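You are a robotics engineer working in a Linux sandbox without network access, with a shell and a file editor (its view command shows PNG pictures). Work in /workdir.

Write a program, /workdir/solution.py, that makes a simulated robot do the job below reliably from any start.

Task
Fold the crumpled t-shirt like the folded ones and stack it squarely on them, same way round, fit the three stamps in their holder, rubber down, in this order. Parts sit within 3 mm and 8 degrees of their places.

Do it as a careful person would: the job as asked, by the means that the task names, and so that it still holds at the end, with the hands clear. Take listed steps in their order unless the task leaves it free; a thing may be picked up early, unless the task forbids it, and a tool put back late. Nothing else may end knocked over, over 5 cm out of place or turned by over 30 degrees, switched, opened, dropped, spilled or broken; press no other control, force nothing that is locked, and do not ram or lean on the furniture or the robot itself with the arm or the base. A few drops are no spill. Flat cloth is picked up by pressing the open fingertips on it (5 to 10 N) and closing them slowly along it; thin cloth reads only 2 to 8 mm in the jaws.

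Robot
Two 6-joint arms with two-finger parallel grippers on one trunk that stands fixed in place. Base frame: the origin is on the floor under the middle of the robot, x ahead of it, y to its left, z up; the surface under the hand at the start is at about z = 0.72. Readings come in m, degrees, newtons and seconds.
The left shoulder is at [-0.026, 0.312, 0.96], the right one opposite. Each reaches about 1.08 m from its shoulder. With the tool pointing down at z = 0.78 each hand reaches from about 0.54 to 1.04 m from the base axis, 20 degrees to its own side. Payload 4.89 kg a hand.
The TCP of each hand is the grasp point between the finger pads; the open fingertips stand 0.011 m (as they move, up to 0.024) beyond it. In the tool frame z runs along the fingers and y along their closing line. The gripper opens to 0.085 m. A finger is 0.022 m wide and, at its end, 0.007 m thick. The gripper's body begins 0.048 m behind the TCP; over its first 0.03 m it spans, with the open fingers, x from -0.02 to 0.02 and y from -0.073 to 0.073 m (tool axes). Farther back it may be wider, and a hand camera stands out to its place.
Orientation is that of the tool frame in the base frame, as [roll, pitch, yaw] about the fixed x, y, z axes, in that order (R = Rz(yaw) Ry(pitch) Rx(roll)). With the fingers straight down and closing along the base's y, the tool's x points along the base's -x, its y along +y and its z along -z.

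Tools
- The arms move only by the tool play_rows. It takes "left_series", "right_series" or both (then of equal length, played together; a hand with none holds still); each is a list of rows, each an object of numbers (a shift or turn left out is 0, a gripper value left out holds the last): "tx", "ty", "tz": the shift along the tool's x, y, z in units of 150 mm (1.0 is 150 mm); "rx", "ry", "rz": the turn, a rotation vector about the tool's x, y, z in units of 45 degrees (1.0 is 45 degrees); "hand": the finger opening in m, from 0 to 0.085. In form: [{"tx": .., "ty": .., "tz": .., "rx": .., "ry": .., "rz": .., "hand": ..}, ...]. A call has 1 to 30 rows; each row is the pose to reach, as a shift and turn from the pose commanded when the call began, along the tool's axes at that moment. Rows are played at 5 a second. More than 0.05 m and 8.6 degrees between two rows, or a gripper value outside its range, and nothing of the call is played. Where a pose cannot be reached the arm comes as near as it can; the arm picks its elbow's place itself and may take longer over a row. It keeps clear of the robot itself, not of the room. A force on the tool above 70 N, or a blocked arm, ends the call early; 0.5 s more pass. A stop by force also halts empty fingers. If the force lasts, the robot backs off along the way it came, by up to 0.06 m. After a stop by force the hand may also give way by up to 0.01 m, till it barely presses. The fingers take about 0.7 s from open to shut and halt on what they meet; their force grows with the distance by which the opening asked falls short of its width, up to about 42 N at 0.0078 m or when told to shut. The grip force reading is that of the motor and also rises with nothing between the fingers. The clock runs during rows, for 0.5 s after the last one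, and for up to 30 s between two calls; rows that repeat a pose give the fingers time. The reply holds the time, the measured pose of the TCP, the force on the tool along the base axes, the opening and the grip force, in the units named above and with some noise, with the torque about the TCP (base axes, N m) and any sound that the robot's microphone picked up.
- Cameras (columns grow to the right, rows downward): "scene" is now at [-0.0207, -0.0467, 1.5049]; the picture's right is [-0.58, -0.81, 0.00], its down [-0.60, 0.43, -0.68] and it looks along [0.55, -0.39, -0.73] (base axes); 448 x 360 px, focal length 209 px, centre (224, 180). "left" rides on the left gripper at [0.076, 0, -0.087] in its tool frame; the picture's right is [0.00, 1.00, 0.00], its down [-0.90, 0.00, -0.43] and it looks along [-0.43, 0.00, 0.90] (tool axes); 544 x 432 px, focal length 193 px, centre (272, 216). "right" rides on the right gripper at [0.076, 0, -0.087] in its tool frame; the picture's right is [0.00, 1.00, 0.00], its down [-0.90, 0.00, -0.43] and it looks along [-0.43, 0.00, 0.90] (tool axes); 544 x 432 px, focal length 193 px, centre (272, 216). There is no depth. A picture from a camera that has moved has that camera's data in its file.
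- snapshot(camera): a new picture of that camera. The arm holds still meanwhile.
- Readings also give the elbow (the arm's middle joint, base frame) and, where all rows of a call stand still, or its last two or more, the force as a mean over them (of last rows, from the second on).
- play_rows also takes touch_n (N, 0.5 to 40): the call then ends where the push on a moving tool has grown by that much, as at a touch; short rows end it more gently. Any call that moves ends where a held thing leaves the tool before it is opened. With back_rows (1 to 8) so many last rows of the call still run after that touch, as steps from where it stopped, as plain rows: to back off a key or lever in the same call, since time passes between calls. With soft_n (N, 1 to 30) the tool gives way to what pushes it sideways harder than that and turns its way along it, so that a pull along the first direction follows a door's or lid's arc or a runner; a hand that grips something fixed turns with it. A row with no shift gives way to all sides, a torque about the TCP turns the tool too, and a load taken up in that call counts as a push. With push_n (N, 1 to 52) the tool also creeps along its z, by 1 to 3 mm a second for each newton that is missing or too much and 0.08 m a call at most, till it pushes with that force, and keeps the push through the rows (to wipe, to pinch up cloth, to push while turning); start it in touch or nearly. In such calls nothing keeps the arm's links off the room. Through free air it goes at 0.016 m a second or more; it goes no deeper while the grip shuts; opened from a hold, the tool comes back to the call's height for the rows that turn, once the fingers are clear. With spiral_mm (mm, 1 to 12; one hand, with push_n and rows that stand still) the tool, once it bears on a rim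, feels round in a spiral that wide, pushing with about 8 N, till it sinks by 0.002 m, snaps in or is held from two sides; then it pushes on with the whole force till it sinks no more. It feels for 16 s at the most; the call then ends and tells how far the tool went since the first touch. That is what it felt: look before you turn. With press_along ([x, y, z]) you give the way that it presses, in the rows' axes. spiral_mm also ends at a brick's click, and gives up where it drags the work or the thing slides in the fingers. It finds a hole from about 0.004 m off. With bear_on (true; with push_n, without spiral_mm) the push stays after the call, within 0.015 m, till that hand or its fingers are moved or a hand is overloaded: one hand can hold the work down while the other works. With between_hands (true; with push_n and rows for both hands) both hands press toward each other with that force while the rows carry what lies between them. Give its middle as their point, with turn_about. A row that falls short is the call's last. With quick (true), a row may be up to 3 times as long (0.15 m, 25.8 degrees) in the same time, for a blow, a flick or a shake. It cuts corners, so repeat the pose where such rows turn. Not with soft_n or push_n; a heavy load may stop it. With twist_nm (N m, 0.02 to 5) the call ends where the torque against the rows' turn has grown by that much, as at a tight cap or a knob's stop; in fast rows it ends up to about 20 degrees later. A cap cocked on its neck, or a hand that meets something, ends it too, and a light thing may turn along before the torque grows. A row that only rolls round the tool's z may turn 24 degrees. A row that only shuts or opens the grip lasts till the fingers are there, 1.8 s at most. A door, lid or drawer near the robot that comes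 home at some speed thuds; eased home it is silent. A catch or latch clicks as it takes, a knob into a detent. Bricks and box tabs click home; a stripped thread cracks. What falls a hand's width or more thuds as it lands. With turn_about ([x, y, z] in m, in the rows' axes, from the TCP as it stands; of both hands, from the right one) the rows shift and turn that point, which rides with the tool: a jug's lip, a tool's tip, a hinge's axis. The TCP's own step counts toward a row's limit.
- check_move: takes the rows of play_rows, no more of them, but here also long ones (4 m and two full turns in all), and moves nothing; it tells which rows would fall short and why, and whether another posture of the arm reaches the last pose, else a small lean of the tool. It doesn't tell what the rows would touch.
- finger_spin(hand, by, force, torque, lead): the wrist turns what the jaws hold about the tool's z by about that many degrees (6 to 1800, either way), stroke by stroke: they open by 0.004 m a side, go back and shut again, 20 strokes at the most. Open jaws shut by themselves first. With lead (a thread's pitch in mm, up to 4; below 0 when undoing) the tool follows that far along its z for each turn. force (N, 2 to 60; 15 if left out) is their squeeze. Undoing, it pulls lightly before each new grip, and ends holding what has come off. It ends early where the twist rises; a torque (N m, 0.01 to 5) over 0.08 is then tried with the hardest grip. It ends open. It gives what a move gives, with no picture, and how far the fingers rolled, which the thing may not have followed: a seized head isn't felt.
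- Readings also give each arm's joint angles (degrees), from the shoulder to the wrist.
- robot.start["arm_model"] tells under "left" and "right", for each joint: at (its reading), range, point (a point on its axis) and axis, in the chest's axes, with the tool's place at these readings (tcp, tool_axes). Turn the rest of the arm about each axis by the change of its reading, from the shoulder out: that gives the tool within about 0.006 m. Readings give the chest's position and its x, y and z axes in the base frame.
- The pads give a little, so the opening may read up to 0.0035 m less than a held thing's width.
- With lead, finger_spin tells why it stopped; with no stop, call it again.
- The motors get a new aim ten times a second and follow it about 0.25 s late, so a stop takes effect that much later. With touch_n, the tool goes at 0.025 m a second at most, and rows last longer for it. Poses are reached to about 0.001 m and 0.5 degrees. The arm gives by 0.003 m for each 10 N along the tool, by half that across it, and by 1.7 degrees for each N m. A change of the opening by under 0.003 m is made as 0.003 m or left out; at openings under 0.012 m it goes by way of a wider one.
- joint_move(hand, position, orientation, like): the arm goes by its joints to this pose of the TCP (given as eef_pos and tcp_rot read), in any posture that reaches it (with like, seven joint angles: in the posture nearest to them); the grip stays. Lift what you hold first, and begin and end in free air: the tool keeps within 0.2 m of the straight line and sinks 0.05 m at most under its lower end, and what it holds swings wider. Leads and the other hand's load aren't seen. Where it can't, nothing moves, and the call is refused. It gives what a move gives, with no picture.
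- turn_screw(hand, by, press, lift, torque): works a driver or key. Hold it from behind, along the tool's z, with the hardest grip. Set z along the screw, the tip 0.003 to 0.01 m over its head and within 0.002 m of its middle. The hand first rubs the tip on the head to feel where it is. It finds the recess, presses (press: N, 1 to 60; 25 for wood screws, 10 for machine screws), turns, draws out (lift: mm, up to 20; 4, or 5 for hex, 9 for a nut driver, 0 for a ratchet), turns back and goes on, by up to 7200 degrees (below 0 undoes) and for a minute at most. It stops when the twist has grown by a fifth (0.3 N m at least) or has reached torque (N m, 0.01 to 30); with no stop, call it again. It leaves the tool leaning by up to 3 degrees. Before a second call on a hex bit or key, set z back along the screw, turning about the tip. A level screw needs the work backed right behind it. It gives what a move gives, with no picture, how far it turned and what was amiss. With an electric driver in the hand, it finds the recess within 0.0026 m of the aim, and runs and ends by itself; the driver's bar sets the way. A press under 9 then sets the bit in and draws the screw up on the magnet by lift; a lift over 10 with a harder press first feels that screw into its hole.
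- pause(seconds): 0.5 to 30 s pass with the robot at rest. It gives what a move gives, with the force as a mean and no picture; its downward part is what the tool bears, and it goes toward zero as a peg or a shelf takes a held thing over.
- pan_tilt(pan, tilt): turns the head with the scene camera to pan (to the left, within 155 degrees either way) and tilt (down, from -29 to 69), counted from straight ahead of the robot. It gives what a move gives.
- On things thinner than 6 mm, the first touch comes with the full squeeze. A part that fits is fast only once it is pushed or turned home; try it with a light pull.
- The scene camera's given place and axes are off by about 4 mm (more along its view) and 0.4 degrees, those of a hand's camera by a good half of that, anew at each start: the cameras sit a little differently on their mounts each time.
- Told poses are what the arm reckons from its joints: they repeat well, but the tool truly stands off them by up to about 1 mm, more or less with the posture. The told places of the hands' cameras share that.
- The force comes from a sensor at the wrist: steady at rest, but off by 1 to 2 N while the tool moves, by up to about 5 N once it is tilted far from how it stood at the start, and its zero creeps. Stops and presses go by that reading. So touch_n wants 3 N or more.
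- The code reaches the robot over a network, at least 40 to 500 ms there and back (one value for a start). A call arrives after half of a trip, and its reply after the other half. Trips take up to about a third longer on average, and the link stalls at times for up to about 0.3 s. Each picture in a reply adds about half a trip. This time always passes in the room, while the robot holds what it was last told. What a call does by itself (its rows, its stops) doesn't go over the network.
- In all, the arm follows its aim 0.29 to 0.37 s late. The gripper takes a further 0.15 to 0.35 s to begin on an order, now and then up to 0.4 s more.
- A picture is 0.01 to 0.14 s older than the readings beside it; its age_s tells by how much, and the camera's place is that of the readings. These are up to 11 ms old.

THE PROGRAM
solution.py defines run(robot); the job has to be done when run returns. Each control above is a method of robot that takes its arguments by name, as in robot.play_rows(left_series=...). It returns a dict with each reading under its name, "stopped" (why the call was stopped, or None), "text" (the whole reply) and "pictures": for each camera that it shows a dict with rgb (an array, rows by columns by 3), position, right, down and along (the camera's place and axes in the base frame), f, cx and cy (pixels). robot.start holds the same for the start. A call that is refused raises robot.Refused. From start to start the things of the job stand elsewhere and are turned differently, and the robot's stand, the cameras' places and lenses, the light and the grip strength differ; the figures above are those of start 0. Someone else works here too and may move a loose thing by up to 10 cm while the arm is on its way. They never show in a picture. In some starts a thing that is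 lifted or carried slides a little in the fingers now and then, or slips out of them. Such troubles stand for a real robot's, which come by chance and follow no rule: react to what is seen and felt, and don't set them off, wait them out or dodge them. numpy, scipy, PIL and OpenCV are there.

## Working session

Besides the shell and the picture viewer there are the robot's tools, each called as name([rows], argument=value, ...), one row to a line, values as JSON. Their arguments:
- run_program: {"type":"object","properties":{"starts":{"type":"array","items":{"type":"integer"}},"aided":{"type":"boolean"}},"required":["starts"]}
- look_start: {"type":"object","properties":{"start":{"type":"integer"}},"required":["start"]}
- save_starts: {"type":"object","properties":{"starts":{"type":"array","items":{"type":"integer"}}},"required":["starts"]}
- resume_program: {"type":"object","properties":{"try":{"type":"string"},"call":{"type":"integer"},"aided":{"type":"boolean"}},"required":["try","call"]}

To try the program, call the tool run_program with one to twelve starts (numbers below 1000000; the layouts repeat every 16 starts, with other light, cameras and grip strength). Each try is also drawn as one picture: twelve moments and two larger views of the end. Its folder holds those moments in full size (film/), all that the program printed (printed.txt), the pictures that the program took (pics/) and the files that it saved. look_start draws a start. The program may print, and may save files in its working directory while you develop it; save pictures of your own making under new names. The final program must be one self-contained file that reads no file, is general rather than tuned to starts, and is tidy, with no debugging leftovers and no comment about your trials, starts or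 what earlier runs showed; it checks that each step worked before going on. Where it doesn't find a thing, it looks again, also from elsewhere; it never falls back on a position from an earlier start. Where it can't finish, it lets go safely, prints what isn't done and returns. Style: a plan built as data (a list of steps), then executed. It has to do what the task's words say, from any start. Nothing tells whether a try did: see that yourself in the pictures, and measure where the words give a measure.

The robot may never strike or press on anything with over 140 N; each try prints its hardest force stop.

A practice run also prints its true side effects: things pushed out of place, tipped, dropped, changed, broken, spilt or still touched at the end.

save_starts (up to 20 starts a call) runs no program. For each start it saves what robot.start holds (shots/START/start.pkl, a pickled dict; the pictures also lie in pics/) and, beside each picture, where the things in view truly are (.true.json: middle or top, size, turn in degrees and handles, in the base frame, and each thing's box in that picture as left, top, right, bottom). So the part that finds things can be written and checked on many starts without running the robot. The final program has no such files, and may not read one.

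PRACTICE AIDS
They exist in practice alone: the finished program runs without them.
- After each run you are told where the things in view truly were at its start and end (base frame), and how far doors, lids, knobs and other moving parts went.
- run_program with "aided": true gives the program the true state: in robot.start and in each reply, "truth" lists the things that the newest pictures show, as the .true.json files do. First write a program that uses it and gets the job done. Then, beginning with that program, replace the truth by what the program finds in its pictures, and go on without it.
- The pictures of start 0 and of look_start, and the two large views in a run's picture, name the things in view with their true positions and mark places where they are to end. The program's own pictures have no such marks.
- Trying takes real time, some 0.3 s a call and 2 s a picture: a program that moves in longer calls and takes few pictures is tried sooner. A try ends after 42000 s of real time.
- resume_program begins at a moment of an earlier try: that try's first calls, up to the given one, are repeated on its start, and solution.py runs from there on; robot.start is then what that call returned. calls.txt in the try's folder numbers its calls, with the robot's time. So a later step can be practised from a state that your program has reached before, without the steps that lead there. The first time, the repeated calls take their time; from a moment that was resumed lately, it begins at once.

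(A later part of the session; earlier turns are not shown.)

run_program(starts=[105,93,92,95,102,87], aided=true)

```text
start 105: the program ran to its end; ended at 656 s after 241 calls; force stops 0; side effects: none; picture: runs/027_start105/film.png
truly, at the start (base frame, m): blue t-shirt middle [0.364, -0.062, 0.755], its own corners (two of the hem, then the upper outer ends) [[0.318, -0.063, 0.723], [0.358, -0.074, 0.721], [0.402, -0.139, 0.721], [0.355, 0.042, 0.721]], the middle of its top edge [0.418, -0.053, 0.726], 21% lying open; square stamp middle [0.424, 0.517, 0.736], turned -64.0 degrees; round stamp middle [0.523, 0.738, 0.736], turned -113.0 degrees; oblong stamp middle [0.55, 0.418, 0.736], turned 35.0 degrees; folded blue t-shirt middle [0.333, 0.703, 0.751], turned -89.0 degrees; folded blue t-shirt middle [0.344, 0.696, 0.73], turned -91.0 degrees; gift crate leaflet middle [0.641, -0.23, 0.853], turned 90.0 degrees
truly, at the end (base frame, m): blue t-shirt middle [0.425, 0.192, 0.725], its own corners (two of the hem, then the upper outer ends) [[0.408, 0.348, 0.743], [0.613, 0.263, 0.735], [0.553, 0.053, 0.721], [0.279, 0.132, 0.734]], the middle of its top edge [0.336, 0.019, 0.722], 80% lying open; square stamp middle [0.424, 0.517, 0.736], turned -64.0 degrees; round stamp middle [0.523, 0.738, 0.736], turned -113.0 degrees; oblong stamp middle [0.593, 0.747, 0.752], turned 68.0 degrees; gift crate leaflet middle [0.641, -0.23, 0.853], turned 90.0 degrees; short divider middle [0.83, -0.075, 0.751], turned 180.0 degrees; short divider middle [0.83, -0.135, 0.751], turned 180.0 degrees
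make room to fold: a move ended early (stopped in row 14 (left hand): the held thing left the tool; the commanded pose is now the measured one)
check the stack: a part of the shirt sticks out
CRASH

start 93: the program ran to its end; ended at 744 s after 262 calls; force stops 0; side effects: pt tee is still touched; picture: runs/027_start93/film.png
truly, at the start (base frame, m): blue t-shirt middle [0.355, -0.019, 0.755], its own corners (two of the hem, then the upper outer ends) [[0.311, -0.006, 0.723], [0.346, -0.028, 0.721], [0.369, -0.103, 0.721], [0.377, 0.083, 0.721]], the middle of its top edge [0.41, -0.026, 0.727], 21% lying open; square stamp middle [0.584, 0.48, 0.736], turned -152.0 degrees; round stamp middle [0.522, 0.744, 0.736], turned -80.0 degrees; oblong stamp middle [0.47, 0.445, 0.736], turned -130.0 degrees; folded blue t-shirt middle [0.333, 0.703, 0.751], turned -89.0 degrees; gift crate leaflet middle [0.641, -0.23, 0.853], turned 90.0 degrees
truly, at the end (base frame, m): blue t-shirt middle [0.408, 0.222, 0.726], its own corners (two of the hem, then the upper outer ends) [[0.537, 0.419, 0.73], [0.628, 0.217, 0.735], [0.349, 0.092, 0.744], [0.212, 0.347, 0.73]], the middle of its top edge [0.243, 0.113, 0.722], 72% lying open; square stamp middle [0.605, 0.773, 0.742], turned 180.0 degrees; round stamp middle [0.605, 0.695, 0.742], turned -80.0 degrees; oblong stamp middle [0.605, 0.62, 0.742], turned -90.0 degrees; red towel middle [0.924, 0.194, 0.745], its own corners [[0.953, 0.187, 0.724], [0.886, 0.259, 0.724], [0.912, 0.118, 0.759], [0.981, 0.064, 0.724]], 23% lying open; folded blue t-shirt middle [0.344, 0.696, 0.73], turned -91.0 degrees; folded blue t-shirt middle [0.333, 0.703, 0.751], turned -89.0 degrees; short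 divider middle [0.83, -0.075, 0.751], turned 180.0 degrees; short divider middle [0.83, -0.135, 0.751], turned 180.0 degrees; gift crate middle [0.935, 0.59, 0.741], turned 90.0 degrees
CRASH

start 92: the program ran to its end; ended at 564 s after 218 calls; force stops 0; side effects: pt tee is still touched; picture: runs/027_start92/film.png
truly, at the start (base frame, m): blue t-shirt middle [0.462, -0.009, 0.755], its own corners (two of the hem, then the upper outer ends) [[0.416, -0.017, 0.723], [0.458, -0.021, 0.721], [0.512, -0.078, 0.721], [0.436, 0.092, 0.721]], the middle of its top edge [0.514, 0.009, 0.727], 20% lying open; square stamp middle [0.504, 0.436, 0.736], turned 160.0 degrees; round stamp middle [0.575, 0.737, 0.736], turned -90.0 degrees; oblong stamp middle [0.585, 0.549, 0.736], turned 137.0 degrees; folded blue t-shirt middle [0.383, 0.653, 0.751], turned -89.0 degrees; folded blue t-shirt middle [0.394, 0.646, 0.73], turned -91.0 degrees; gift crate leaflet middle [0.691, -0.28, 0.853], turned 90.0 degrees
truly, at the end (base frame, m): blue t-shirt middle [0.418, -0.042, 1.043], its own corners (two of the hem, then the upper outer ends) [[0.446, -0.012, 1.092], [0.414, -0.033, 1.296], [0.433, -0.109, 0.978], [0.36, -0.035, 0.854]], the middle of its top edge [0.438, -0.056, 0.906], 11% lying open; square stamp middle [0.656, 0.725, 0.742], turned 180.0 degrees; round stamp middle [0.655, 0.645, 0.742], turned -90.0 degrees; oblong stamp middle [0.656, 0.57, 0.742], turned 90.0 degrees
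fold the hem end over: a move ended early (out of reach)
CRASH

start 95: the program ran to its end; ended at 686 s after 243 calls; force stops 0; side effects: pt tee is still touched; picture: runs/027_start95/film.png
truly, at the start (base frame, m): blue t-shirt middle [0.326, -0.047, 0.755], its own corners (two of the hem, then the upper outer ends) [[0.28, -0.042, 0.723], [0.319, -0.057, 0.721], [0.355, -0.127, 0.721], [0.329, 0.058, 0.721]], the middle of its top edge [0.381, -0.044, 0.726], 21% lying open; square stamp middle [0.588, 0.328, 0.736], turned 171.0 degrees; round stamp middle [0.523, 0.706, 0.736], turned -83.0 degrees; oblong stamp middle [0.523, 0.525, 0.736], turned 13.0 degrees; folded blue t-shirt middle [0.333, 0.603, 0.751], turned -89.0 degrees; folded blue t-shirt middle [0.344, 0.596, 0.73], turned -91.0 degrees
truly, at the end (base frame, m): blue t-shirt middle [0.385, -0.099, 1.044], its own corners (two of the hem, then the upper outer ends) [[0.317, -0.106, 0.816], [0.369, -0.034, 0.978], [0.394, -0.112, 1.291], [0.437, -0.038, 0.848]], the middle of its top edge [0.392, -0.159, 1.077], 12% lying open; square stamp middle [0.606, 0.675, 0.742], turned -180.0 degrees; round stamp middle [0.605, 0.595, 0.742], turned -83.0 degrees; oblong stamp middle [0.604, 0.521, 0.742], turned 90.0 degrees
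CRASH

start 102: the program ran to its end; ended at 859 s after 334 calls; force stops 0; side effects: pt tee is still touched; picture: runs/027_start102/film.png
truly, at the start (base frame, m): blue t-shirt middle [0.852, -0.318, 0.755], its own corners (two of the hem, then the upper outer ends) [[0.816, -0.346, 0.723], [0.854, -0.331, 0.721], [0.928, -0.357, 0.721], [0.783, -0.24, 0.721]], the middle of its top edge [0.891, -0.279, 0.726], 21% lying open; square stamp middle [0.684, 0.273, 0.736], turned -48.0 degrees; round stamp middle [0.445, 0.363, 0.736], turned -51.0 degrees; oblong stamp middle [0.535, 0.168, 0.736], turned -61.0 degrees; gift crate middle [0.845, 0.548, 0.741], turned 135.0 degrees
truly, at the end (base frame, m): blue t-shirt middle [0.608, -0.046, 0.979], its own corners (two of the hem, then the upper outer ends) [[0.524, -0.208, 0.808], [0.636, 0.067, 0.775], [0.67, 0.173, 1.084], [0.506, -0.207, 1.057]], the middle of its top edge [0.644, -0.025, 0.973], 17% lying open; square stamp middle [0.481, 0.445, 0.742], turned -45.0 degrees; round stamp middle [0.537, 0.389, 0.742], turned -51.0 degrees; oblong stamp middle [0.589, 0.336, 0.742], turned -45.0 degrees
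make room to fold: a move ended early (stopped in row 7 (left hand): the held thing left the tool; the commanded pose is now the measured one)
fit the oblong stamp: the oblong stamp is not where it was seen
CRASH

start 87: the program ran to its end; ended at 554 s after 210 calls; force stops 0; side effects: pt tee is still touched; picture: runs/027_start87/film.png
truly, at the start (base frame, m): blue t-shirt middle [0.39, -0.868, 0.755], its own corners (two of the hem, then the upper outer ends) [[0.344, -0.87, 0.723], [0.384, -0.88, 0.721], [0.43, -0.944, 0.721], [0.378, -0.765, 0.721]], the middle of its top edge [0.444, -0.858, 0.727], 21% lying open; square stamp middle [0.622, -0.387, 0.736], turned -40.0 degrees; round stamp middle [0.566, -0.056, 0.736], turned -93.0 degrees; oblong stamp middle [0.574, -0.142, 0.736], turned 13.0 degrees; folded blue t-shirt middle [0.383, -0.147, 0.751], turned -89.0 degrees; folded blue t-shirt middle [0.394, -0.154, 0.73], turned -91.0 degrees
truly, at the end (base frame, m): blue t-shirt middle [0.505, 0.25, 0.726], its own corners (two of the hem, then the upper outer ends) [[0.651, 0.395, 0.729], [0.706, 0.158, 0.738], [0.473, 0.074, 0.721], [0.404, 0.401, 0.729]], the middle of its top edge [0.308, 0.218, 0.722], 81% lying open; square stamp middle [0.656, -0.076, 0.742], turned 0.0 degrees; round stamp middle [0.655, -0.155, 0.742], turned -93.0 degrees; oblong stamp middle [0.655, -0.229, 0.742], turned 90.0 degrees; forme leaflet middle [1.021, 0.365, 0.853], turned 90.0 degrees; folded blue t-shirt middle [0.394, -0.154, 0.73], turned -91.0 degrees; folded blue t-shirt middle [0.383, -0.147, 0.751], turned -89.0 degrees
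CRASH
```

```bash
cd /workdir; for s in 105 93 92 95 102 87; do echo "=== $s"; grep -E 'SEEN|corners|PRINT|AGAIN|Error' runs/027_start$s/log.txt | cut -c1-260; done; N=6 python dev/res.py 27 && echo ok
```

```text
=== 105
PRINT make room to fold: a move ended early (stopped in row 14 (left hand): the held thing left the tool; the commanded pose is now the measured one)
SEEN 170 laid [0.4404, 0.7038, 1.307] 0.762 x -0.222 -0.016 y -0.091 0.116 thick 62 share 0.97 fit [-0.007  0.016] 4.0 [0.333, 0.703, 0.751] -89.0
   corners [[-0.206, 0.096], [-0.209, -0.075], [-0.037, -0.092], [-0.04, 0.109]] neck [-0.03  -0.009] 0.001 print (array([-0.126, -0.004]), 10)
SEEN 195 pats [0.4404, 0.7038, 1.307] 0.762 x -0.225 -0.016 y -0.105 0.116 thick 52 share 0.86 fit [-0.009  0.005] 8.2 [0.333, 0.703, 0.751] -89.0
   corners [[-0.207, 0.094], [-0.21, -0.079], [-0.012, -0.081], [-0.035, 0.086]] neck [-0.026 -0.035] 0.001 print (array([-0.121, -0.026]), 10)
PRINT check the stack: a part of the shirt sticks out
    if t-T0>CAP*60: raise RuntimeError('time cap')
RuntimeError: time cap
=== 93
SEEN 143 laid [0.4411, 0.7015, 1.1197] 0.762 x -0.217 -0.015 y -0.092 0.106 thick 49 share 0.96 fit [-0.005  0.006] 2.0 [0.333, 0.703, 0.751] -89.0
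   corners [[-0.026, 0.085], [-0.212, 0.085], [-0.2, -0.092], [-0.04, -0.095]] neck [-0.028 -0.002] 0.001 print (array([-0.128, -0.006]), -1)
SEEN 154 pats [0.4411, 0.7015, 1.1197] 0.762 x -0.225 -0.016 y -0.094 0.106 thick 45 share 0.97 fit [-0.009  0.005] 2.1 [0.333, 0.703, 0.751] -89.0
   corners [[-0.026, 0.085], [-0.214, 0.085], [-0.208, -0.093], [-0.038, -0.096]] neck [-0.027 -0.002] 0.001 print (array([-0.129, -0.012]), 0)
AGAIN
    log('AGAIN'); global CAP; CAP=min(CAP,(time.time()-T0)/60+32); spread_shirt(work)
    return lay_flat(work, cloth, SLACK_HOLD, corners, angle)
    if t-T0>CAP*60: raise RuntimeError('time cap')
RuntimeError: time cap
=== 92
PRINT fold the hem end over: a move ended early (out of reach)
SEEN 95 laid [0.4888, 0.6524, 1.115] 0.762 x -0.220 0.003 y -0.096 0.092 thick 39 share 0.95 fit [ 0.001 -0.008] -2.8 [0.383, 0.653, 0.751] -89.0
   corners [[-0.009, 0.081], [-0.213, 0.088], [-0.215, -0.089], [-0.01, -0.099]] neck [ 0.006 -0.024] 0.001 print (array([-0.126, -0.019]), -5)
SEEN 106 pats [0.4888, 0.6524, 1.115] 0.762 x -0.222 0.004 y -0.098 0.092 thick 38 share 0.97 fit [ 0.001 -0.01 ] -3.0 [0.383, 0.653, 0.751] -89.0
   corners [[-0.002, 0.074], [-0.213, 0.088], [-0.216, -0.09], [-0.01, -0.1]] neck [ 0.007 -0.025] 0.001 print (array([-0.127, -0.021]), -5)
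AGAIN
    log('AGAIN'); global CAP; CAP=min(CAP,(time.time()-T0)/60+32); spread_shirt(work)
    if t-T0>CAP*60: raise RuntimeError('time cap')
RuntimeError: time cap
=== 95
SEEN 121 laid [0.4406, 0.6023, 0.9616] 0.762 x -0.231 -0.010 y -0.095 0.099 thick 40 share 1.00 fit [-0.008  0.004] 0.5 [0.333, 0.603, 0.751] -89.0
   corners [[-0.019, 0.096], [-0.219, 0.079], [-0.215, -0.08], [-0.021, -0.084]] neck [-0.011  0.006] 0.001 print (array([-0.136,  0.002]), 0)
SEEN 132 pats [0.4406, 0.6023, 0.9616] 0.762 x -0.231 -0.010 y -0.096 0.099 thick 40 share 1.00 fit [-0.009  0.004] 0.4 [0.333, 0.603, 0.751] -89.0
   corners [[-0.019, 0.096], [-0.219, 0.079], [-0.215, -0.08], [-0.02, -0.084]] neck [-0.01   0.006] 0.001 print (array([-0.136,  0.001]), 0)
AGAIN
    log('AGAIN'); global CAP; CAP=min(CAP,(time.time()-T0)/60+32); spread_shirt(work)
    if t-T0>CAP*60: raise RuntimeError('time cap')
RuntimeError: time cap
=== 102
PRINT make room to fold: a move ended early (stopped in row 7 (left hand): the held thing left the tool; the commanded pose is now the measured one)
SEEN 202 laid [0.412, 0.277, 46.7277] 0.762 x -0.235 -0.012 y -0.086 0.113 thick 39 share 1.00 fit [-0.012  0.012] 1.5 [0.339, 0.202, 0.751] -44.0
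   corners [[-0.029, 0.11], [-0.221, 0.094], [-0.219, -0.075], [-0.026, -0.078]] neck [-0.016  0.022] 0.001 print (array([-0.145,  0.006]), 3)
SEEN 213 pats [0.412, 0.277, 46.7277] 0.762 x -0.235 -0.013 y -0.083 0.113 thick 38 share 0.99 fit [-0.013  0.013] 1.5 [0.339, 0.202, 0.751] -44.0
   corners [[-0.029, 0.111], [-0.221, 0.094], [-0.218, -0.075], [-0.021, -0.076]] neck [-0.013  0.024] 0.001 print (array([-0.146,  0.006]), 2)
PRINT fit the oblong stamp: the oblong stamp is not where it was seen
AGAIN
    log('AGAIN'); global CAP; CAP=min(CAP,(time.time()-T0)/60+32); spread_shirt(work)
    if t-T0>CAP*60: raise RuntimeError('time cap')
RuntimeError: time cap
=== 87
SEEN 83 laid [0.4897, -0.1397, 2.1262] 0.762 x -0.225 -0.016 y -0.099 0.107 thick 36 share 0.96 fit [-0.009 -0.   ] 0.6 [0.383, -0.147, 0.751] -89.0
   corners [[-0.039, 0.109], [-0.219, 0.078], [-0.217, -0.094], [-0.02, -0.098]] neck [-0.018 -0.01 ] 0.001 print (array([-0.139, -0.016]), 0)
SEEN 94 pats [0.4897, -0.1397, 2.1262] 0.762 x -0.226 -0.016 y -0.098 0.107 thick 36 share 0.98 fit [-0.009 -0.   ] 0.7 [0.383, -0.147, 0.751] -89.0
   corners [[-0.039, 0.109], [-0.209, 0.088], [-0.216, -0.094], [-0.019, -0.098]] neck [-0.016 -0.01 ] 0.001 print (array([-0.139, -0.017]), 1)
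AGAIN
    log('AGAIN'); global CAP; CAP=min(CAP,(time.time()-T0)/60+32); spread_shirt(work)
    if t-T0>CAP*60: raise RuntimeError('time cap')
RuntimeError: time cap
ok
```

View /workdir/tmp/a.png

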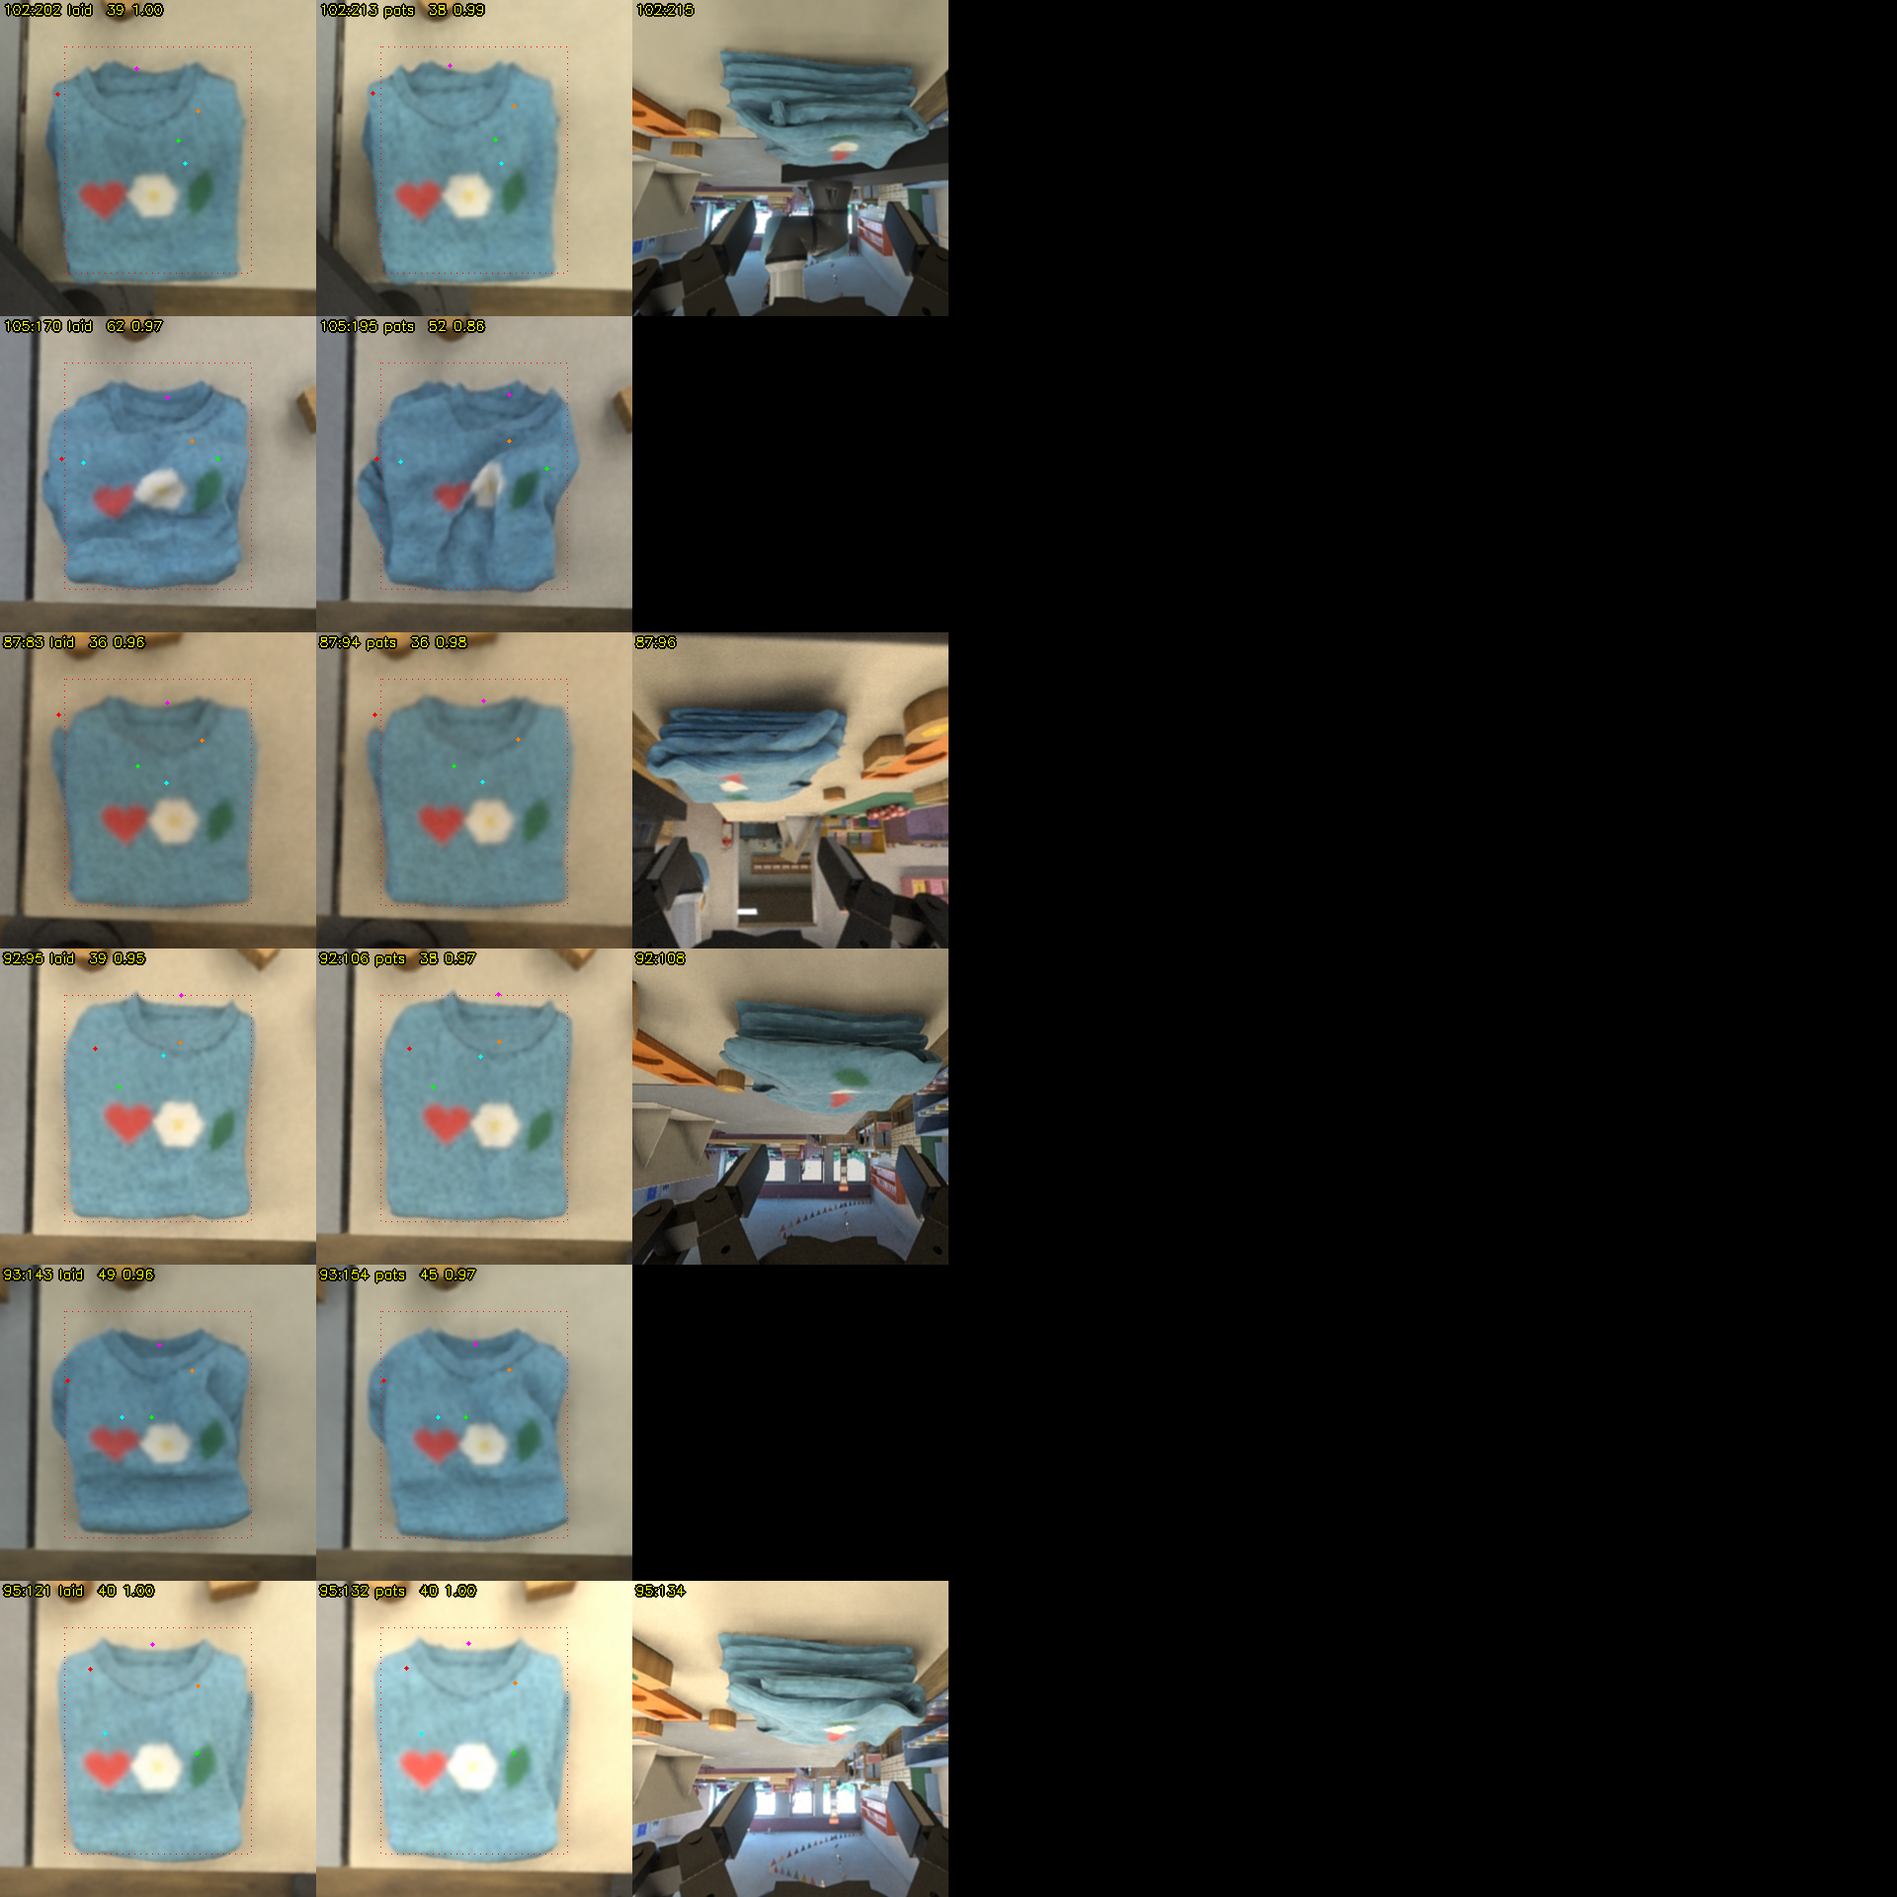

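```bash
cd /workdir; cat dev/seq.py; N=12 K=.003 python dev/seq.py 27 105 93 102 && echo ok
```

```text
# seq.py run start [start..]: top views of the shirt at each look
exec(open('/workdir/dev/lib.py').read())
run=int(sys.argv[1]); ims=[]; N=int(os.environ.get('N',8)); K=float(os.environ.get('K',.003)); A=int(os.environ.get('A',0)); B=int(os.environ.get('B',999))
for L in sys.argv[2:]:
    fs=[f for f in sorted(set(shot(run,L,'find_shirt')+shot(run,L,'stack_shirt-look')+shot(run,L,'on_pile'))) if A<=int(os.path.basename(f)[1:4])<=B]; row=[]
    lg=open(f'/workdir/runs/{run:03d}_start{L}/log.txt').read().split('\n')
    for f in fs:
        p=load(f); n=int(os.path.basename(f)[1:4])
        if 'own' in p: c=(p['own'][:,:2].max(0)+p['own'][:,:2].min(0))/2
        else: c=(p['position']+p['along']*(p['position'][2]-.72)/-p['along'][2])[:2]+0; c=c+unit(p['position'][:2]-c)*.15
        g=Grid(c-.34,c+.34,K); v=View(p,g,.728); im=up(v.rgb)
        i=next(k for k,l in enumerate(lg) if l.startswith('%d snap'%n)); nx=''
        for l in lg[i+1:]:
            if 'best_way' in l: nx=l.split()[1]
            if l[:1].isdigit(): break
        if 'own' in p:
            for q,col in zip(p['own'],((255,0,0),(255,128,0),(0,255,0),(0,255,255),(255,0,255))): dots(im,g,q[:2],col,1,2)
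        row.append(label(label(im,'%s:%d %s'%(L,n,nx)),'%.2f %.2f'%tuple(c),im.shape[0]-5))
    while len(row)%N: row.append(row[0]*0)
    ims+=row
save(ims,N)
ok
```

```bash
cd /workdir; for s in 105 93; do echo "=== $s"; grep -E 'best_way|stacking_way|places_to|PRINT|STOP' runs/027_start$s/log.txt | cut -c1-230; done
```

```text
=== 105
  # survey places_to_fold [  0.285  -0.014 229.935] [-0.013 -0.024] cpu 36.9
  # make_room places_to_fold [  0.239   0.153 205.375] [-0.009 -0.017] cpu 39.8
  # stamp_way best_way 0.079 ltall@1.8:82,lfar@3.0:188 {'left': ([0.55, 0.42, 0.76, 35.3], [0.6, 0.91, 0.76, 89.96, 0.0, 0.0])} cpu 0.1
52 carry left=16 real 12 t 130.4 STOP 14 (left hand): the held thing left the tool l [0.6071, 0.866, 0.7818] F[0.8, 0.4, 0.1] g0.0464/0.2
PRINT make room to fold: a move ended early (stopped in row 14 (left hand): the held thing left the tool; the commanded pose is now the measured one)
  # make_room places_to_fold [  0.291  -0.009 229.782] [-0.013 -0.025] cpu 24.2
  # make_room places_to_fold [  0.287  -0.017 230.218] [-0.013 -0.024] cpu 22.8
  # draw_out best_way 0.048 lfar@2.0:48,ltall@6.0:53 {'left': ([0.35, 0.02, 0.75, -3.77], [0.66, 0.29, 0.76, -40.0, -12.86, -15.32])} cpu 0.5
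  # broadside_way best_way 0.017 rtall@4.2:18,rfar@5.0:25 {'left': ([0.65, 0.27, 0.75, -44.1], [0.29, 0.41, 0.75, 70.0, -19.97, 1.0]), 'right': ([0.45, -0.07, 0.75, -9.18], [0.69, 0.26, 0.75, 70.0, 23.69, -6.24])} cpu 1.4
94 pull_taut left=11 right=11 touch=3 real 87 t 246.3 STOP 7 (left hand): touch l [0.6598, 0.2964, 1.1324] F[0.0, -0.8, -0.9] g0.0032/44.0 r [0.437, -0.0752, 1.1301] F[-2.0, 0.7, -2.0] g0.0029/43.7
  # lay_flat best_way 0.010 apart@1.0:10,rtall@0.0:20 {'left': ([0.3, 0.11, 0.75, -16.91], [0.45, 0.37, 0.75, -39.78, -6.4, -7.68]), 'right': ([0.54, 0.04, 0.75, -16.91], [0.63, 0.21, 0.75, -39.78, 25.6, -7.68])} cpu 0.8
  # lay_flat best_way 0.003 rtall@0.0:3,rfar@0.0:54 {'right': ([0.64, 0.21, 0.75, -39.13], [0.63, 0.21, 0.75, -39.78, 25.6, -7.68]), 'left': ([0.44, 0.37, 0.75, -39.13], [0.45, 0.37, 0.75, -39.78, -6.4, -7.68])} cpu 0.5
  # lay_flat best_way -0.003 rtall@0.0:-3,apart@6.0:59 {'right': ([0.63, 0.2, 0.75, -41.11], [0.63, 0.21, 0.75, -39.78, 25.6, -7.68]), 'left': ([0.44, 0.36, 0.75, -41.11], [0.45, 0.37, 0.75, -39.78, -6.4, -7.68])} cpu 1.7
  # first_with_room best_way -0.018 rtall@0.0:2,rself@4.0:26 {'right': ([0.49, -0.03, 0.75, 51.33], [0.37, 0.07, 0.76, 51.33, 23.42, -18.74]), 'left': ([0.64, 0.21, 0.75, 51.33], [0.57, 0.27, 0.76, 51.33, 23.42, -18.74])} cpu 0.9
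  # first_with_room best_way -0.018 ltall@0.0:2,lself@4.0:57 {'left': ([0.49, -0.03, 0.75, 51.33], [0.37, 0.07, 0.76, 51.33, 23.42, -18.74])} cpu 0.5
  # first_with_room best_way -0.017 rtall@0.0:-0,rself@4.0:46 {'right': ([0.51, -0.0, 0.75, 51.33], [0.39, 0.09, 0.76, 51.33, 23.42, -2.74]), 'left': ([0.64, 0.21, 0.75, 51.33], [0.57, 0.27, 0.76, 51.33, 23.42, -18.74])} cpu 1.0
  # first_with_room best_way -0.017 ltall@0.0:-0,lself@4.0:91 {'left': ([0.51, -0.0, 0.75, 51.33], [0.39, 0.09, 0.76, 51.33, 23.42, -2.74])} cpu 0.5
  # first_with_room best_way 0.013 rtall@0.0:31,rself@4.0:39 {'right': ([0.48, -0.01, 0.75, 51.33], [0.4, 0.06, 0.76, 51.33, 23.42, -18.74]), 'left': ([0.64, 0.21, 0.75, 51.33], [0.57, 0.27, 0.76, 51.33, 23.42, -18.74])} cpu 0.2
  # first_with_room best_way -0.045 rself@0.0:-29,apart@0.0:-14 {'right': ([0.21, 0.2, 0.75, 51.0], [0.38, 0.06, 0.76, 51.0, -23.31, -13.12]), 'left': ([0.45, 0.37, 0.75, 51.0], [0.51, 0.32, 0.76, 51.0, -23.31, 18.88])} cpu 0.2
  # first_with_room best_way -0.045 rself@0.0:-29,rtall@4.0:25 {'right': ([0.21, 0.2, 0.75, 51.0], [0.38, 0.06, 0.76, 51.0, -23.31, -13.12])} cpu 0.1
  # first_with_room best_way -0.018 rself@0.0:-5,apart@0.0:2 {'right': ([0.24, 0.21, 0.75, 51.0], [0.39, 0.09, 0.76, 51.0, -23.31, 18.88]), 'left': ([0.45, 0.37, 0.75, 51.0], [0.51, 0.32, 0.76, 51.0, -23.31, 18.88])} cpu 0.9
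  # first_with_room best_way -0.013 rself@0.0:-5,rtall@4.0:28 {'right': ([0.24, 0.21, 0.75, 51.0], [0.39, 0.09, 0.76, 51.0, -23.31, 18.88])} cpu 0.6
  # first_with_room best_way -0.006 rself@0.0:5,apart@4.0:12 {'right': ([0.25, 0.18, 0.75, 51.0], [0.36, 0.1, 0.76, 51.04, -21.69, -10.69]), 'left': ([0.45, 0.37, 0.75, 51.0], [0.51, 0.32, 0.76, 50.97, -23.34, 18.27])} cpu 0.9
  # first_with_room best_way -0.006 rself@1.0:-1,rtall@4.0:52 {'right': ([0.25, 0.18, 0.75, 51.0], [0.36, 0.1, 0.76, 51.0, -23.31, -13.12])} cpu 0.6
  # first_with_room best_way 0.082 lnear@0.0:98,lself@0.0:178 {'left': ([0.45, 0.35, 0.75, 51.57], [0.49, 0.32, 0.76, 51.57, -23.5, 18.65])} cpu 0.1
  # first_with_room best_way 0.004 rtall@0.5:5,lself@4.0:14 {'right': ([0.58, 0.24, 0.75, 141.77], [0.37, -0.04, 0.76, 142.68, 4.48, 15.57]), 'left': ([0.47, 0.32, 0.75, -38.23], [0.26, 0.05, 0.76, -39.15, 14.09, 7.99])} cpu 0.2
  # stack_shirt stacking_way -0.000 rfar@2.0:-0,apart@2.0:-0 {'right': [[0.46, 0.07, 0.75, -38.03, -3.98, -0.69], [0.4, -0.01, 1.01, -38.16, -2.97, 2.73], [0.4, 0.61, 0.98, -85.95, 19.63, 67.49], [0.39, 0.61, 0.93, -88.05, 14.31, 
  # square_up best_way 0.107 lnear@2.0:107,lself@0.0:155 {'left': ([0.38, 0.66, 0.79, 5.71], [0.38, 0.64, 0.81, 5.71, -0.3, 2.99])} cpu 0.1
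  # square_up best_way 0.110 lnear@2.0:110,lself@0.0:155 {'left': ([0.38, 0.66, 0.79, 9.5], [0.39, 0.63, 0.81, 9.5, -0.49, 2.96])} cpu 0.1
  # pat_down best_way 0.063 lnear@15.0:63,lself@15.0:97 {'left': ([0.37, 0.7, 0.85, 1.31], [0.37, 0.7, 0.85, 1.31, 0.0, 0.0])} cpu 0.1
PRINT check the stack: a part of the shirt sticks out
  # draw_out best_way 0.030 lroll@1.0:30,ltall@6.0:44 {'left': ([0.38, 0.7, 0.79, -88.69], [0.66, 0.31, 0.76, -40.0, -12.86, -15.32])} cpu 0.4
  # broadside_way best_way 0.018 rtall@4.2:19,rfar@5.0:27 {'left': ([0.65, 0.29, 0.75, -50.62], [0.3, 0.41, 0.75, 70.0, -19.97, 1.13]), 'right': ([0.46, -0.04, 0.75, -22.52], [0.68, 0.26, 0.75, 70.0, 23.56, -6.12])} cpu 1.7
226 pull_taut left=11 right=11 touch=3 real 77 t 601.7 STOP 7 (left hand): touch l [0.6702, 0.3153, 1.1317] F[-0.8, -1.1, -1.2] g0.0024/43.8 r [0.4411, -0.0452, 1.1295] F[-0.5, 1.3, -2.6] g0.0036/12.6
  # lay_flat best_way 0.000 apart@6.0:0,rtall@0.0:26 {'right': ([0.5, 0.14, 0.75, 44.0], [0.42, 0.36, 0.75, -22.96, -3.9, 22.79]), 'left': ([0.64, 0.28, 0.75, 44.0], [0.61, 0.29, 0.75, -22.96, -3.9, -9.21])} cpu 0.7
  # lay_flat best_way 0.008 lself@6.0:8,rfar@3.0:41 {'right': ([0.46, 0.03, 0.75, -0.75], [0.41, -0.04, 0.75, -16.81, 6.4, 7.68]), 'left': ([0.26, 0.12, 0.75, -46.69], [0.25, 0.1, 0.75, -62.75, -9.6, 7.68])} cpu 1.2
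=== 93
  # survey places_to_fold [  0.285  -0.027 230.617] [-0.012 -0.022] cpu 41.1
  # make_room places_to_fold [  0.233   0.166 204.509] [-0.007 -0.017] cpu 40.7
  # stamp_way best_way 0.109 ltall@1.5:110,lfar@3.0:193 {'left': ([0.58, 0.48, 0.76, 28.03], [0.6, 0.9, 0.76, 0.09, 0.0, 0.0])} cpu 0.2
53 set_down left=10 touch=5 real 9 t 150.2 STOP 10 (left hand): touch l [0.6047, 0.9005, 0.7583] F[0.4, 0.3, 1.5] g0.0441/22.5
  # stamp_way best_way 0.115 ltall@2.0:115,lnear@0.0:125 {'left': ([0.47, 0.45, 0.76, -39.92], [0.51, 0.9, 0.76, 0.09, 0.0, 0.0])} cpu 0.1
67 set_down left=9 touch=5 real 9 t 178.7 STOP 8 (left hand): touch l [0.5078, 0.8996, 0.7597] F[0.6, 0.1, 1.3] g0.03/24.3
  # make_room places_to_fold [  0.229   0.169 202.363] [-0.007 -0.018] cpu 30.7
  # draw_out best_way 0.077 lfar@2.0:77,lself@0.0:102 {'left': ([0.36, 0.06, 0.75, -21.27], [0.54, 0.46, 0.76, -20.0, -6.84, -18.79])} cpu 0.4
  # broadside_way best_way 0.036 lnear@7.0:36,rself@7.0:37 {'right': ([0.46, 0.05, 0.75, 12.04], [0.3, 0.13, 0.76, 0.0, 0.0, 0.0]), 'left': ([0.54, 0.43, 0.75, -34.58], [0.3, 0.56, 0.76, 0.0, -8.57, -5.16])} cpu 1.6
85 pull_taut left=11 right=11 touch=3 real 94 t 267.3 STOP 7 (right hand): touch l [0.5417, 0.4592, 1.1332] F[0.3, -2.2, 0.3] g0.0033/25.6 r [0.4582, 0.0256, 1.1327] F[0.5, 1.7, 0.0] g0.0027/25.8
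  # lay_flat best_way 0.026 rtall@6.0:26,rfar@1.0:31 {'right': ([0.53, 0.21, 0.75, -92.15], [0.65, 0.21, 0.75, -47.14, 13.15, -16.88]), 'left': ([0.54, 0.46, 0.75, -92.15], [0.49, 0.39, 0.75, -47.14, -7.33, -6.8])} cpu 0.8
  # first_with_room best_way 0.008 rself@4.0:8,apart@4.0:27 {'right': ([0.48, -0.02, 0.75, 41.63], [0.35, 0.13, 0.76, 41.63, 19.93, -22.42]), 'left': ([0.65, 0.21, 0.75, 41.63], [0.59, 0.28, 0.76, 41.63, 19.93, -22.42])} cpu 0.2
  # first_with_room best_way -0.004 rself@0.0:5,rtall@4.0:11 {'right': ([0.27, 0.23, 0.75, 41.95], [0.35, 0.14, 0.76, 41.95, -36.06, 22.31]), 'left': ([0.49, 0.39, 0.75, 41.95], [0.54, 0.34, 0.76, 41.95, -20.06, 22.31])} cpu 0.8
  # first_with_room best_way -0.004 rself@0.0:5,rtall@4.0:11 {'right': ([0.27, 0.23, 0.75, 41.95], [0.35, 0.14, 0.76, 41.95, -36.06, 22.31])} cpu 0.5
  # first_with_room best_way 0.006 apart@0.0:9,rself@0.5:19 {'right': ([0.31, 0.24, 0.75, 41.95], [0.36, 0.19, 0.76, 41.92, -20.15, 6.09]), 'left': ([0.49, 0.39, 0.75, 41.95], [0.54, 0.34, 0.76, 41.92, -19.8, 22.05])} cpu 0.8
  # first_with_room best_way 0.007 rself@0.0:13,apart@0.0:149 {'right': ([0.27, 0.17, 0.75, 41.87], [0.3, 0.14, 0.76, 55.78, -22.58, 19.75])} cpu 0.1
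  # first_with_room best_way 0.003 rtall@0.2:4,lself@4.0:18 {'right': ([0.6, 0.24, 0.75, 133.45], [0.36, 0.0, 0.76, 134.37, 6.68, 14.76]), 'left': ([0.51, 0.34, 0.75, -46.55], [0.26, 0.12, 0.76, -47.47, 4.16, -9.39])} cpu 0.3
  # stack_shirt stacking_way 0.002 rfar@2.0:2,apart@2.0:2 {'right': [[0.45, 0.1, 0.75, -44.39, -3.91, -0.39], [0.38, 0.02, 1.01, -44.26, -2.67, 3.03], [0.41, 0.6, 0.98, -87.58, 20.28, 67.16], [0.39, 0.6, 0.93, -89.39, 15.01, 65.59
  # square_up best_way 0.101 lnear@2.0:104,lself@0.0:152 {'left': ([0.38, 0.65, 0.79, 3.31], [0.38, 0.63, 0.81, 3.31, -0.17, 2.99])} cpu 0.0
  # pat_down best_way 0.062 lnear@15.0:62,lself@15.0:97 {'left': ([0.37, 0.7, 0.85, 1.12], [0.37, 0.7, 0.85, 1.12, 0.0, 0.0])} cpu 0.1
  # stamp_way best_way 0.108 ltall@3.0:108,lfar@1.0:192 {'left': ([0.6, 0.9, 0.76, 90.01], [0.6, 0.78, 0.76, 90.09, 0.0, 0.0])} cpu 0.2
175 set_down left=9 touch=5 real 9 t 520.0 STOP 7 (left hand): touch l [0.6038, 0.7749, 0.7666] F[0.0, -0.6, 0.1] g0.0441/22.9
176 set_down left=2 push_=12 spira=7 real 25 t 526.5 STOP 2 (left hand): it sank and bears again, or is held from two sides l [0.6034, 0.7726, 0.7641] F[0.7, 1.2, 1.7] g0.0441/23.0
179 pressed_home left=8 touch=8 real 7 t 534.7 STOP 8 (left hand): touch l [0.6039, 0.7755, 0.7817] F[0.2, 0.3, 0.8] g0.0/20.5
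  # stamp_way best_way 0.118 ltall@5.0:118,lroll@0.0:198 {'left': ([0.52, 0.74, 0.76, -14.98], [0.6, 0.7, 0.76, -14.91, 0.0, 0.0])} cpu 0.3
193 set_down left=9 touch=5 real 8 t 560.1 STOP 8 (left hand): touch l [0.6042, 0.6955, 0.7636] F[0.4, -0.1, 1.1] g0.048/22.3
196 pressed_home left=8 touch=8 real 6 t 568.6 STOP 8 (left hand): touch l [0.6041, 0.6951, 0.7816] F[0.5, 0.2, 0.2] g0.0/18.5
  # stamp_way best_way 0.107 ltall@5.0:107,lroll@0.0:209 {'left': ([0.51, 0.9, 0.76, 0.17], [0.6, 0.62, 0.76, 0.09, 0.0, 0.0])} cpu 0.2
210 set_down left=10 touch=5 real 10 t 596.7 STOP 9 (left hand): touch l [0.6033, 0.6207, 0.7656] F[0.0, 0.2, 1.3] g0.03/22.4
213 pressed_home left=8 touch=8 real 7 t 604.8 STOP 7 (left hand): touch l [0.6042, 0.6199, 0.7816] F[0.1, -0.4, 2.0] g0.0/16.3
  # draw_out best_way 0.030 lroll@1.0:30,lfar@2.0:58 {'left': ([0.39, 0.7, 0.79, -88.88], [0.47, 0.46, 0.76, -10.0, -3.47, -19.7])} cpu 0.5
  # broadside_way best_way 0.032 lnear@7.0:32,rfar@3.0:44 {'right': ([0.43, 0.08, 0.75, 0.41], [0.32, 0.09, 0.76, 10.0, 0.0, 0.0]), 'left': ([0.51, 0.42, 0.75, -28.87], [0.26, 0.49, 0.75, 10.0, -23.65, -8.11])} cpu 1.8
244 pull_taut left=11 right=11 touch=3 real 121 t 691.4 STOP 7 (right hand): touch l [0.5154, 0.4465, 1.1335] F[-0.4, -2.1, -0.2] g0.0045/26.0 r [0.4198, 0.0523, 1.1338] F[0.1, 2.3, 0.0] g0.0033/25.8
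  # lay_flat best_way 0.016 rself@2.0:16,apart@1.0:27 {'right': ([0.33, 0.12, 0.75, 28.36], [0.62, 0.23, 0.75, 113.29, 22.82, -3.95]), 'left': ([0.5, 0.22, 0.75, 28.36], [0.56, 0.41, 0.75, 113.29, -9.18, -3.95])} cpu 0.7
  # lay_flat best_way 0.012 rself@2.0:13,rtall@0.0:15 {'right': ([0.62, 0.23, 0.75, 113.9], [0.62, 0.23, 0.75, 112.36, 22.75, -3.8]), 'left': ([0.54, 0.41, 0.75, -66.1], [0.56, 0.41, 0.75, -67.64, -9.25, -3.8])} cpu 1.1
```

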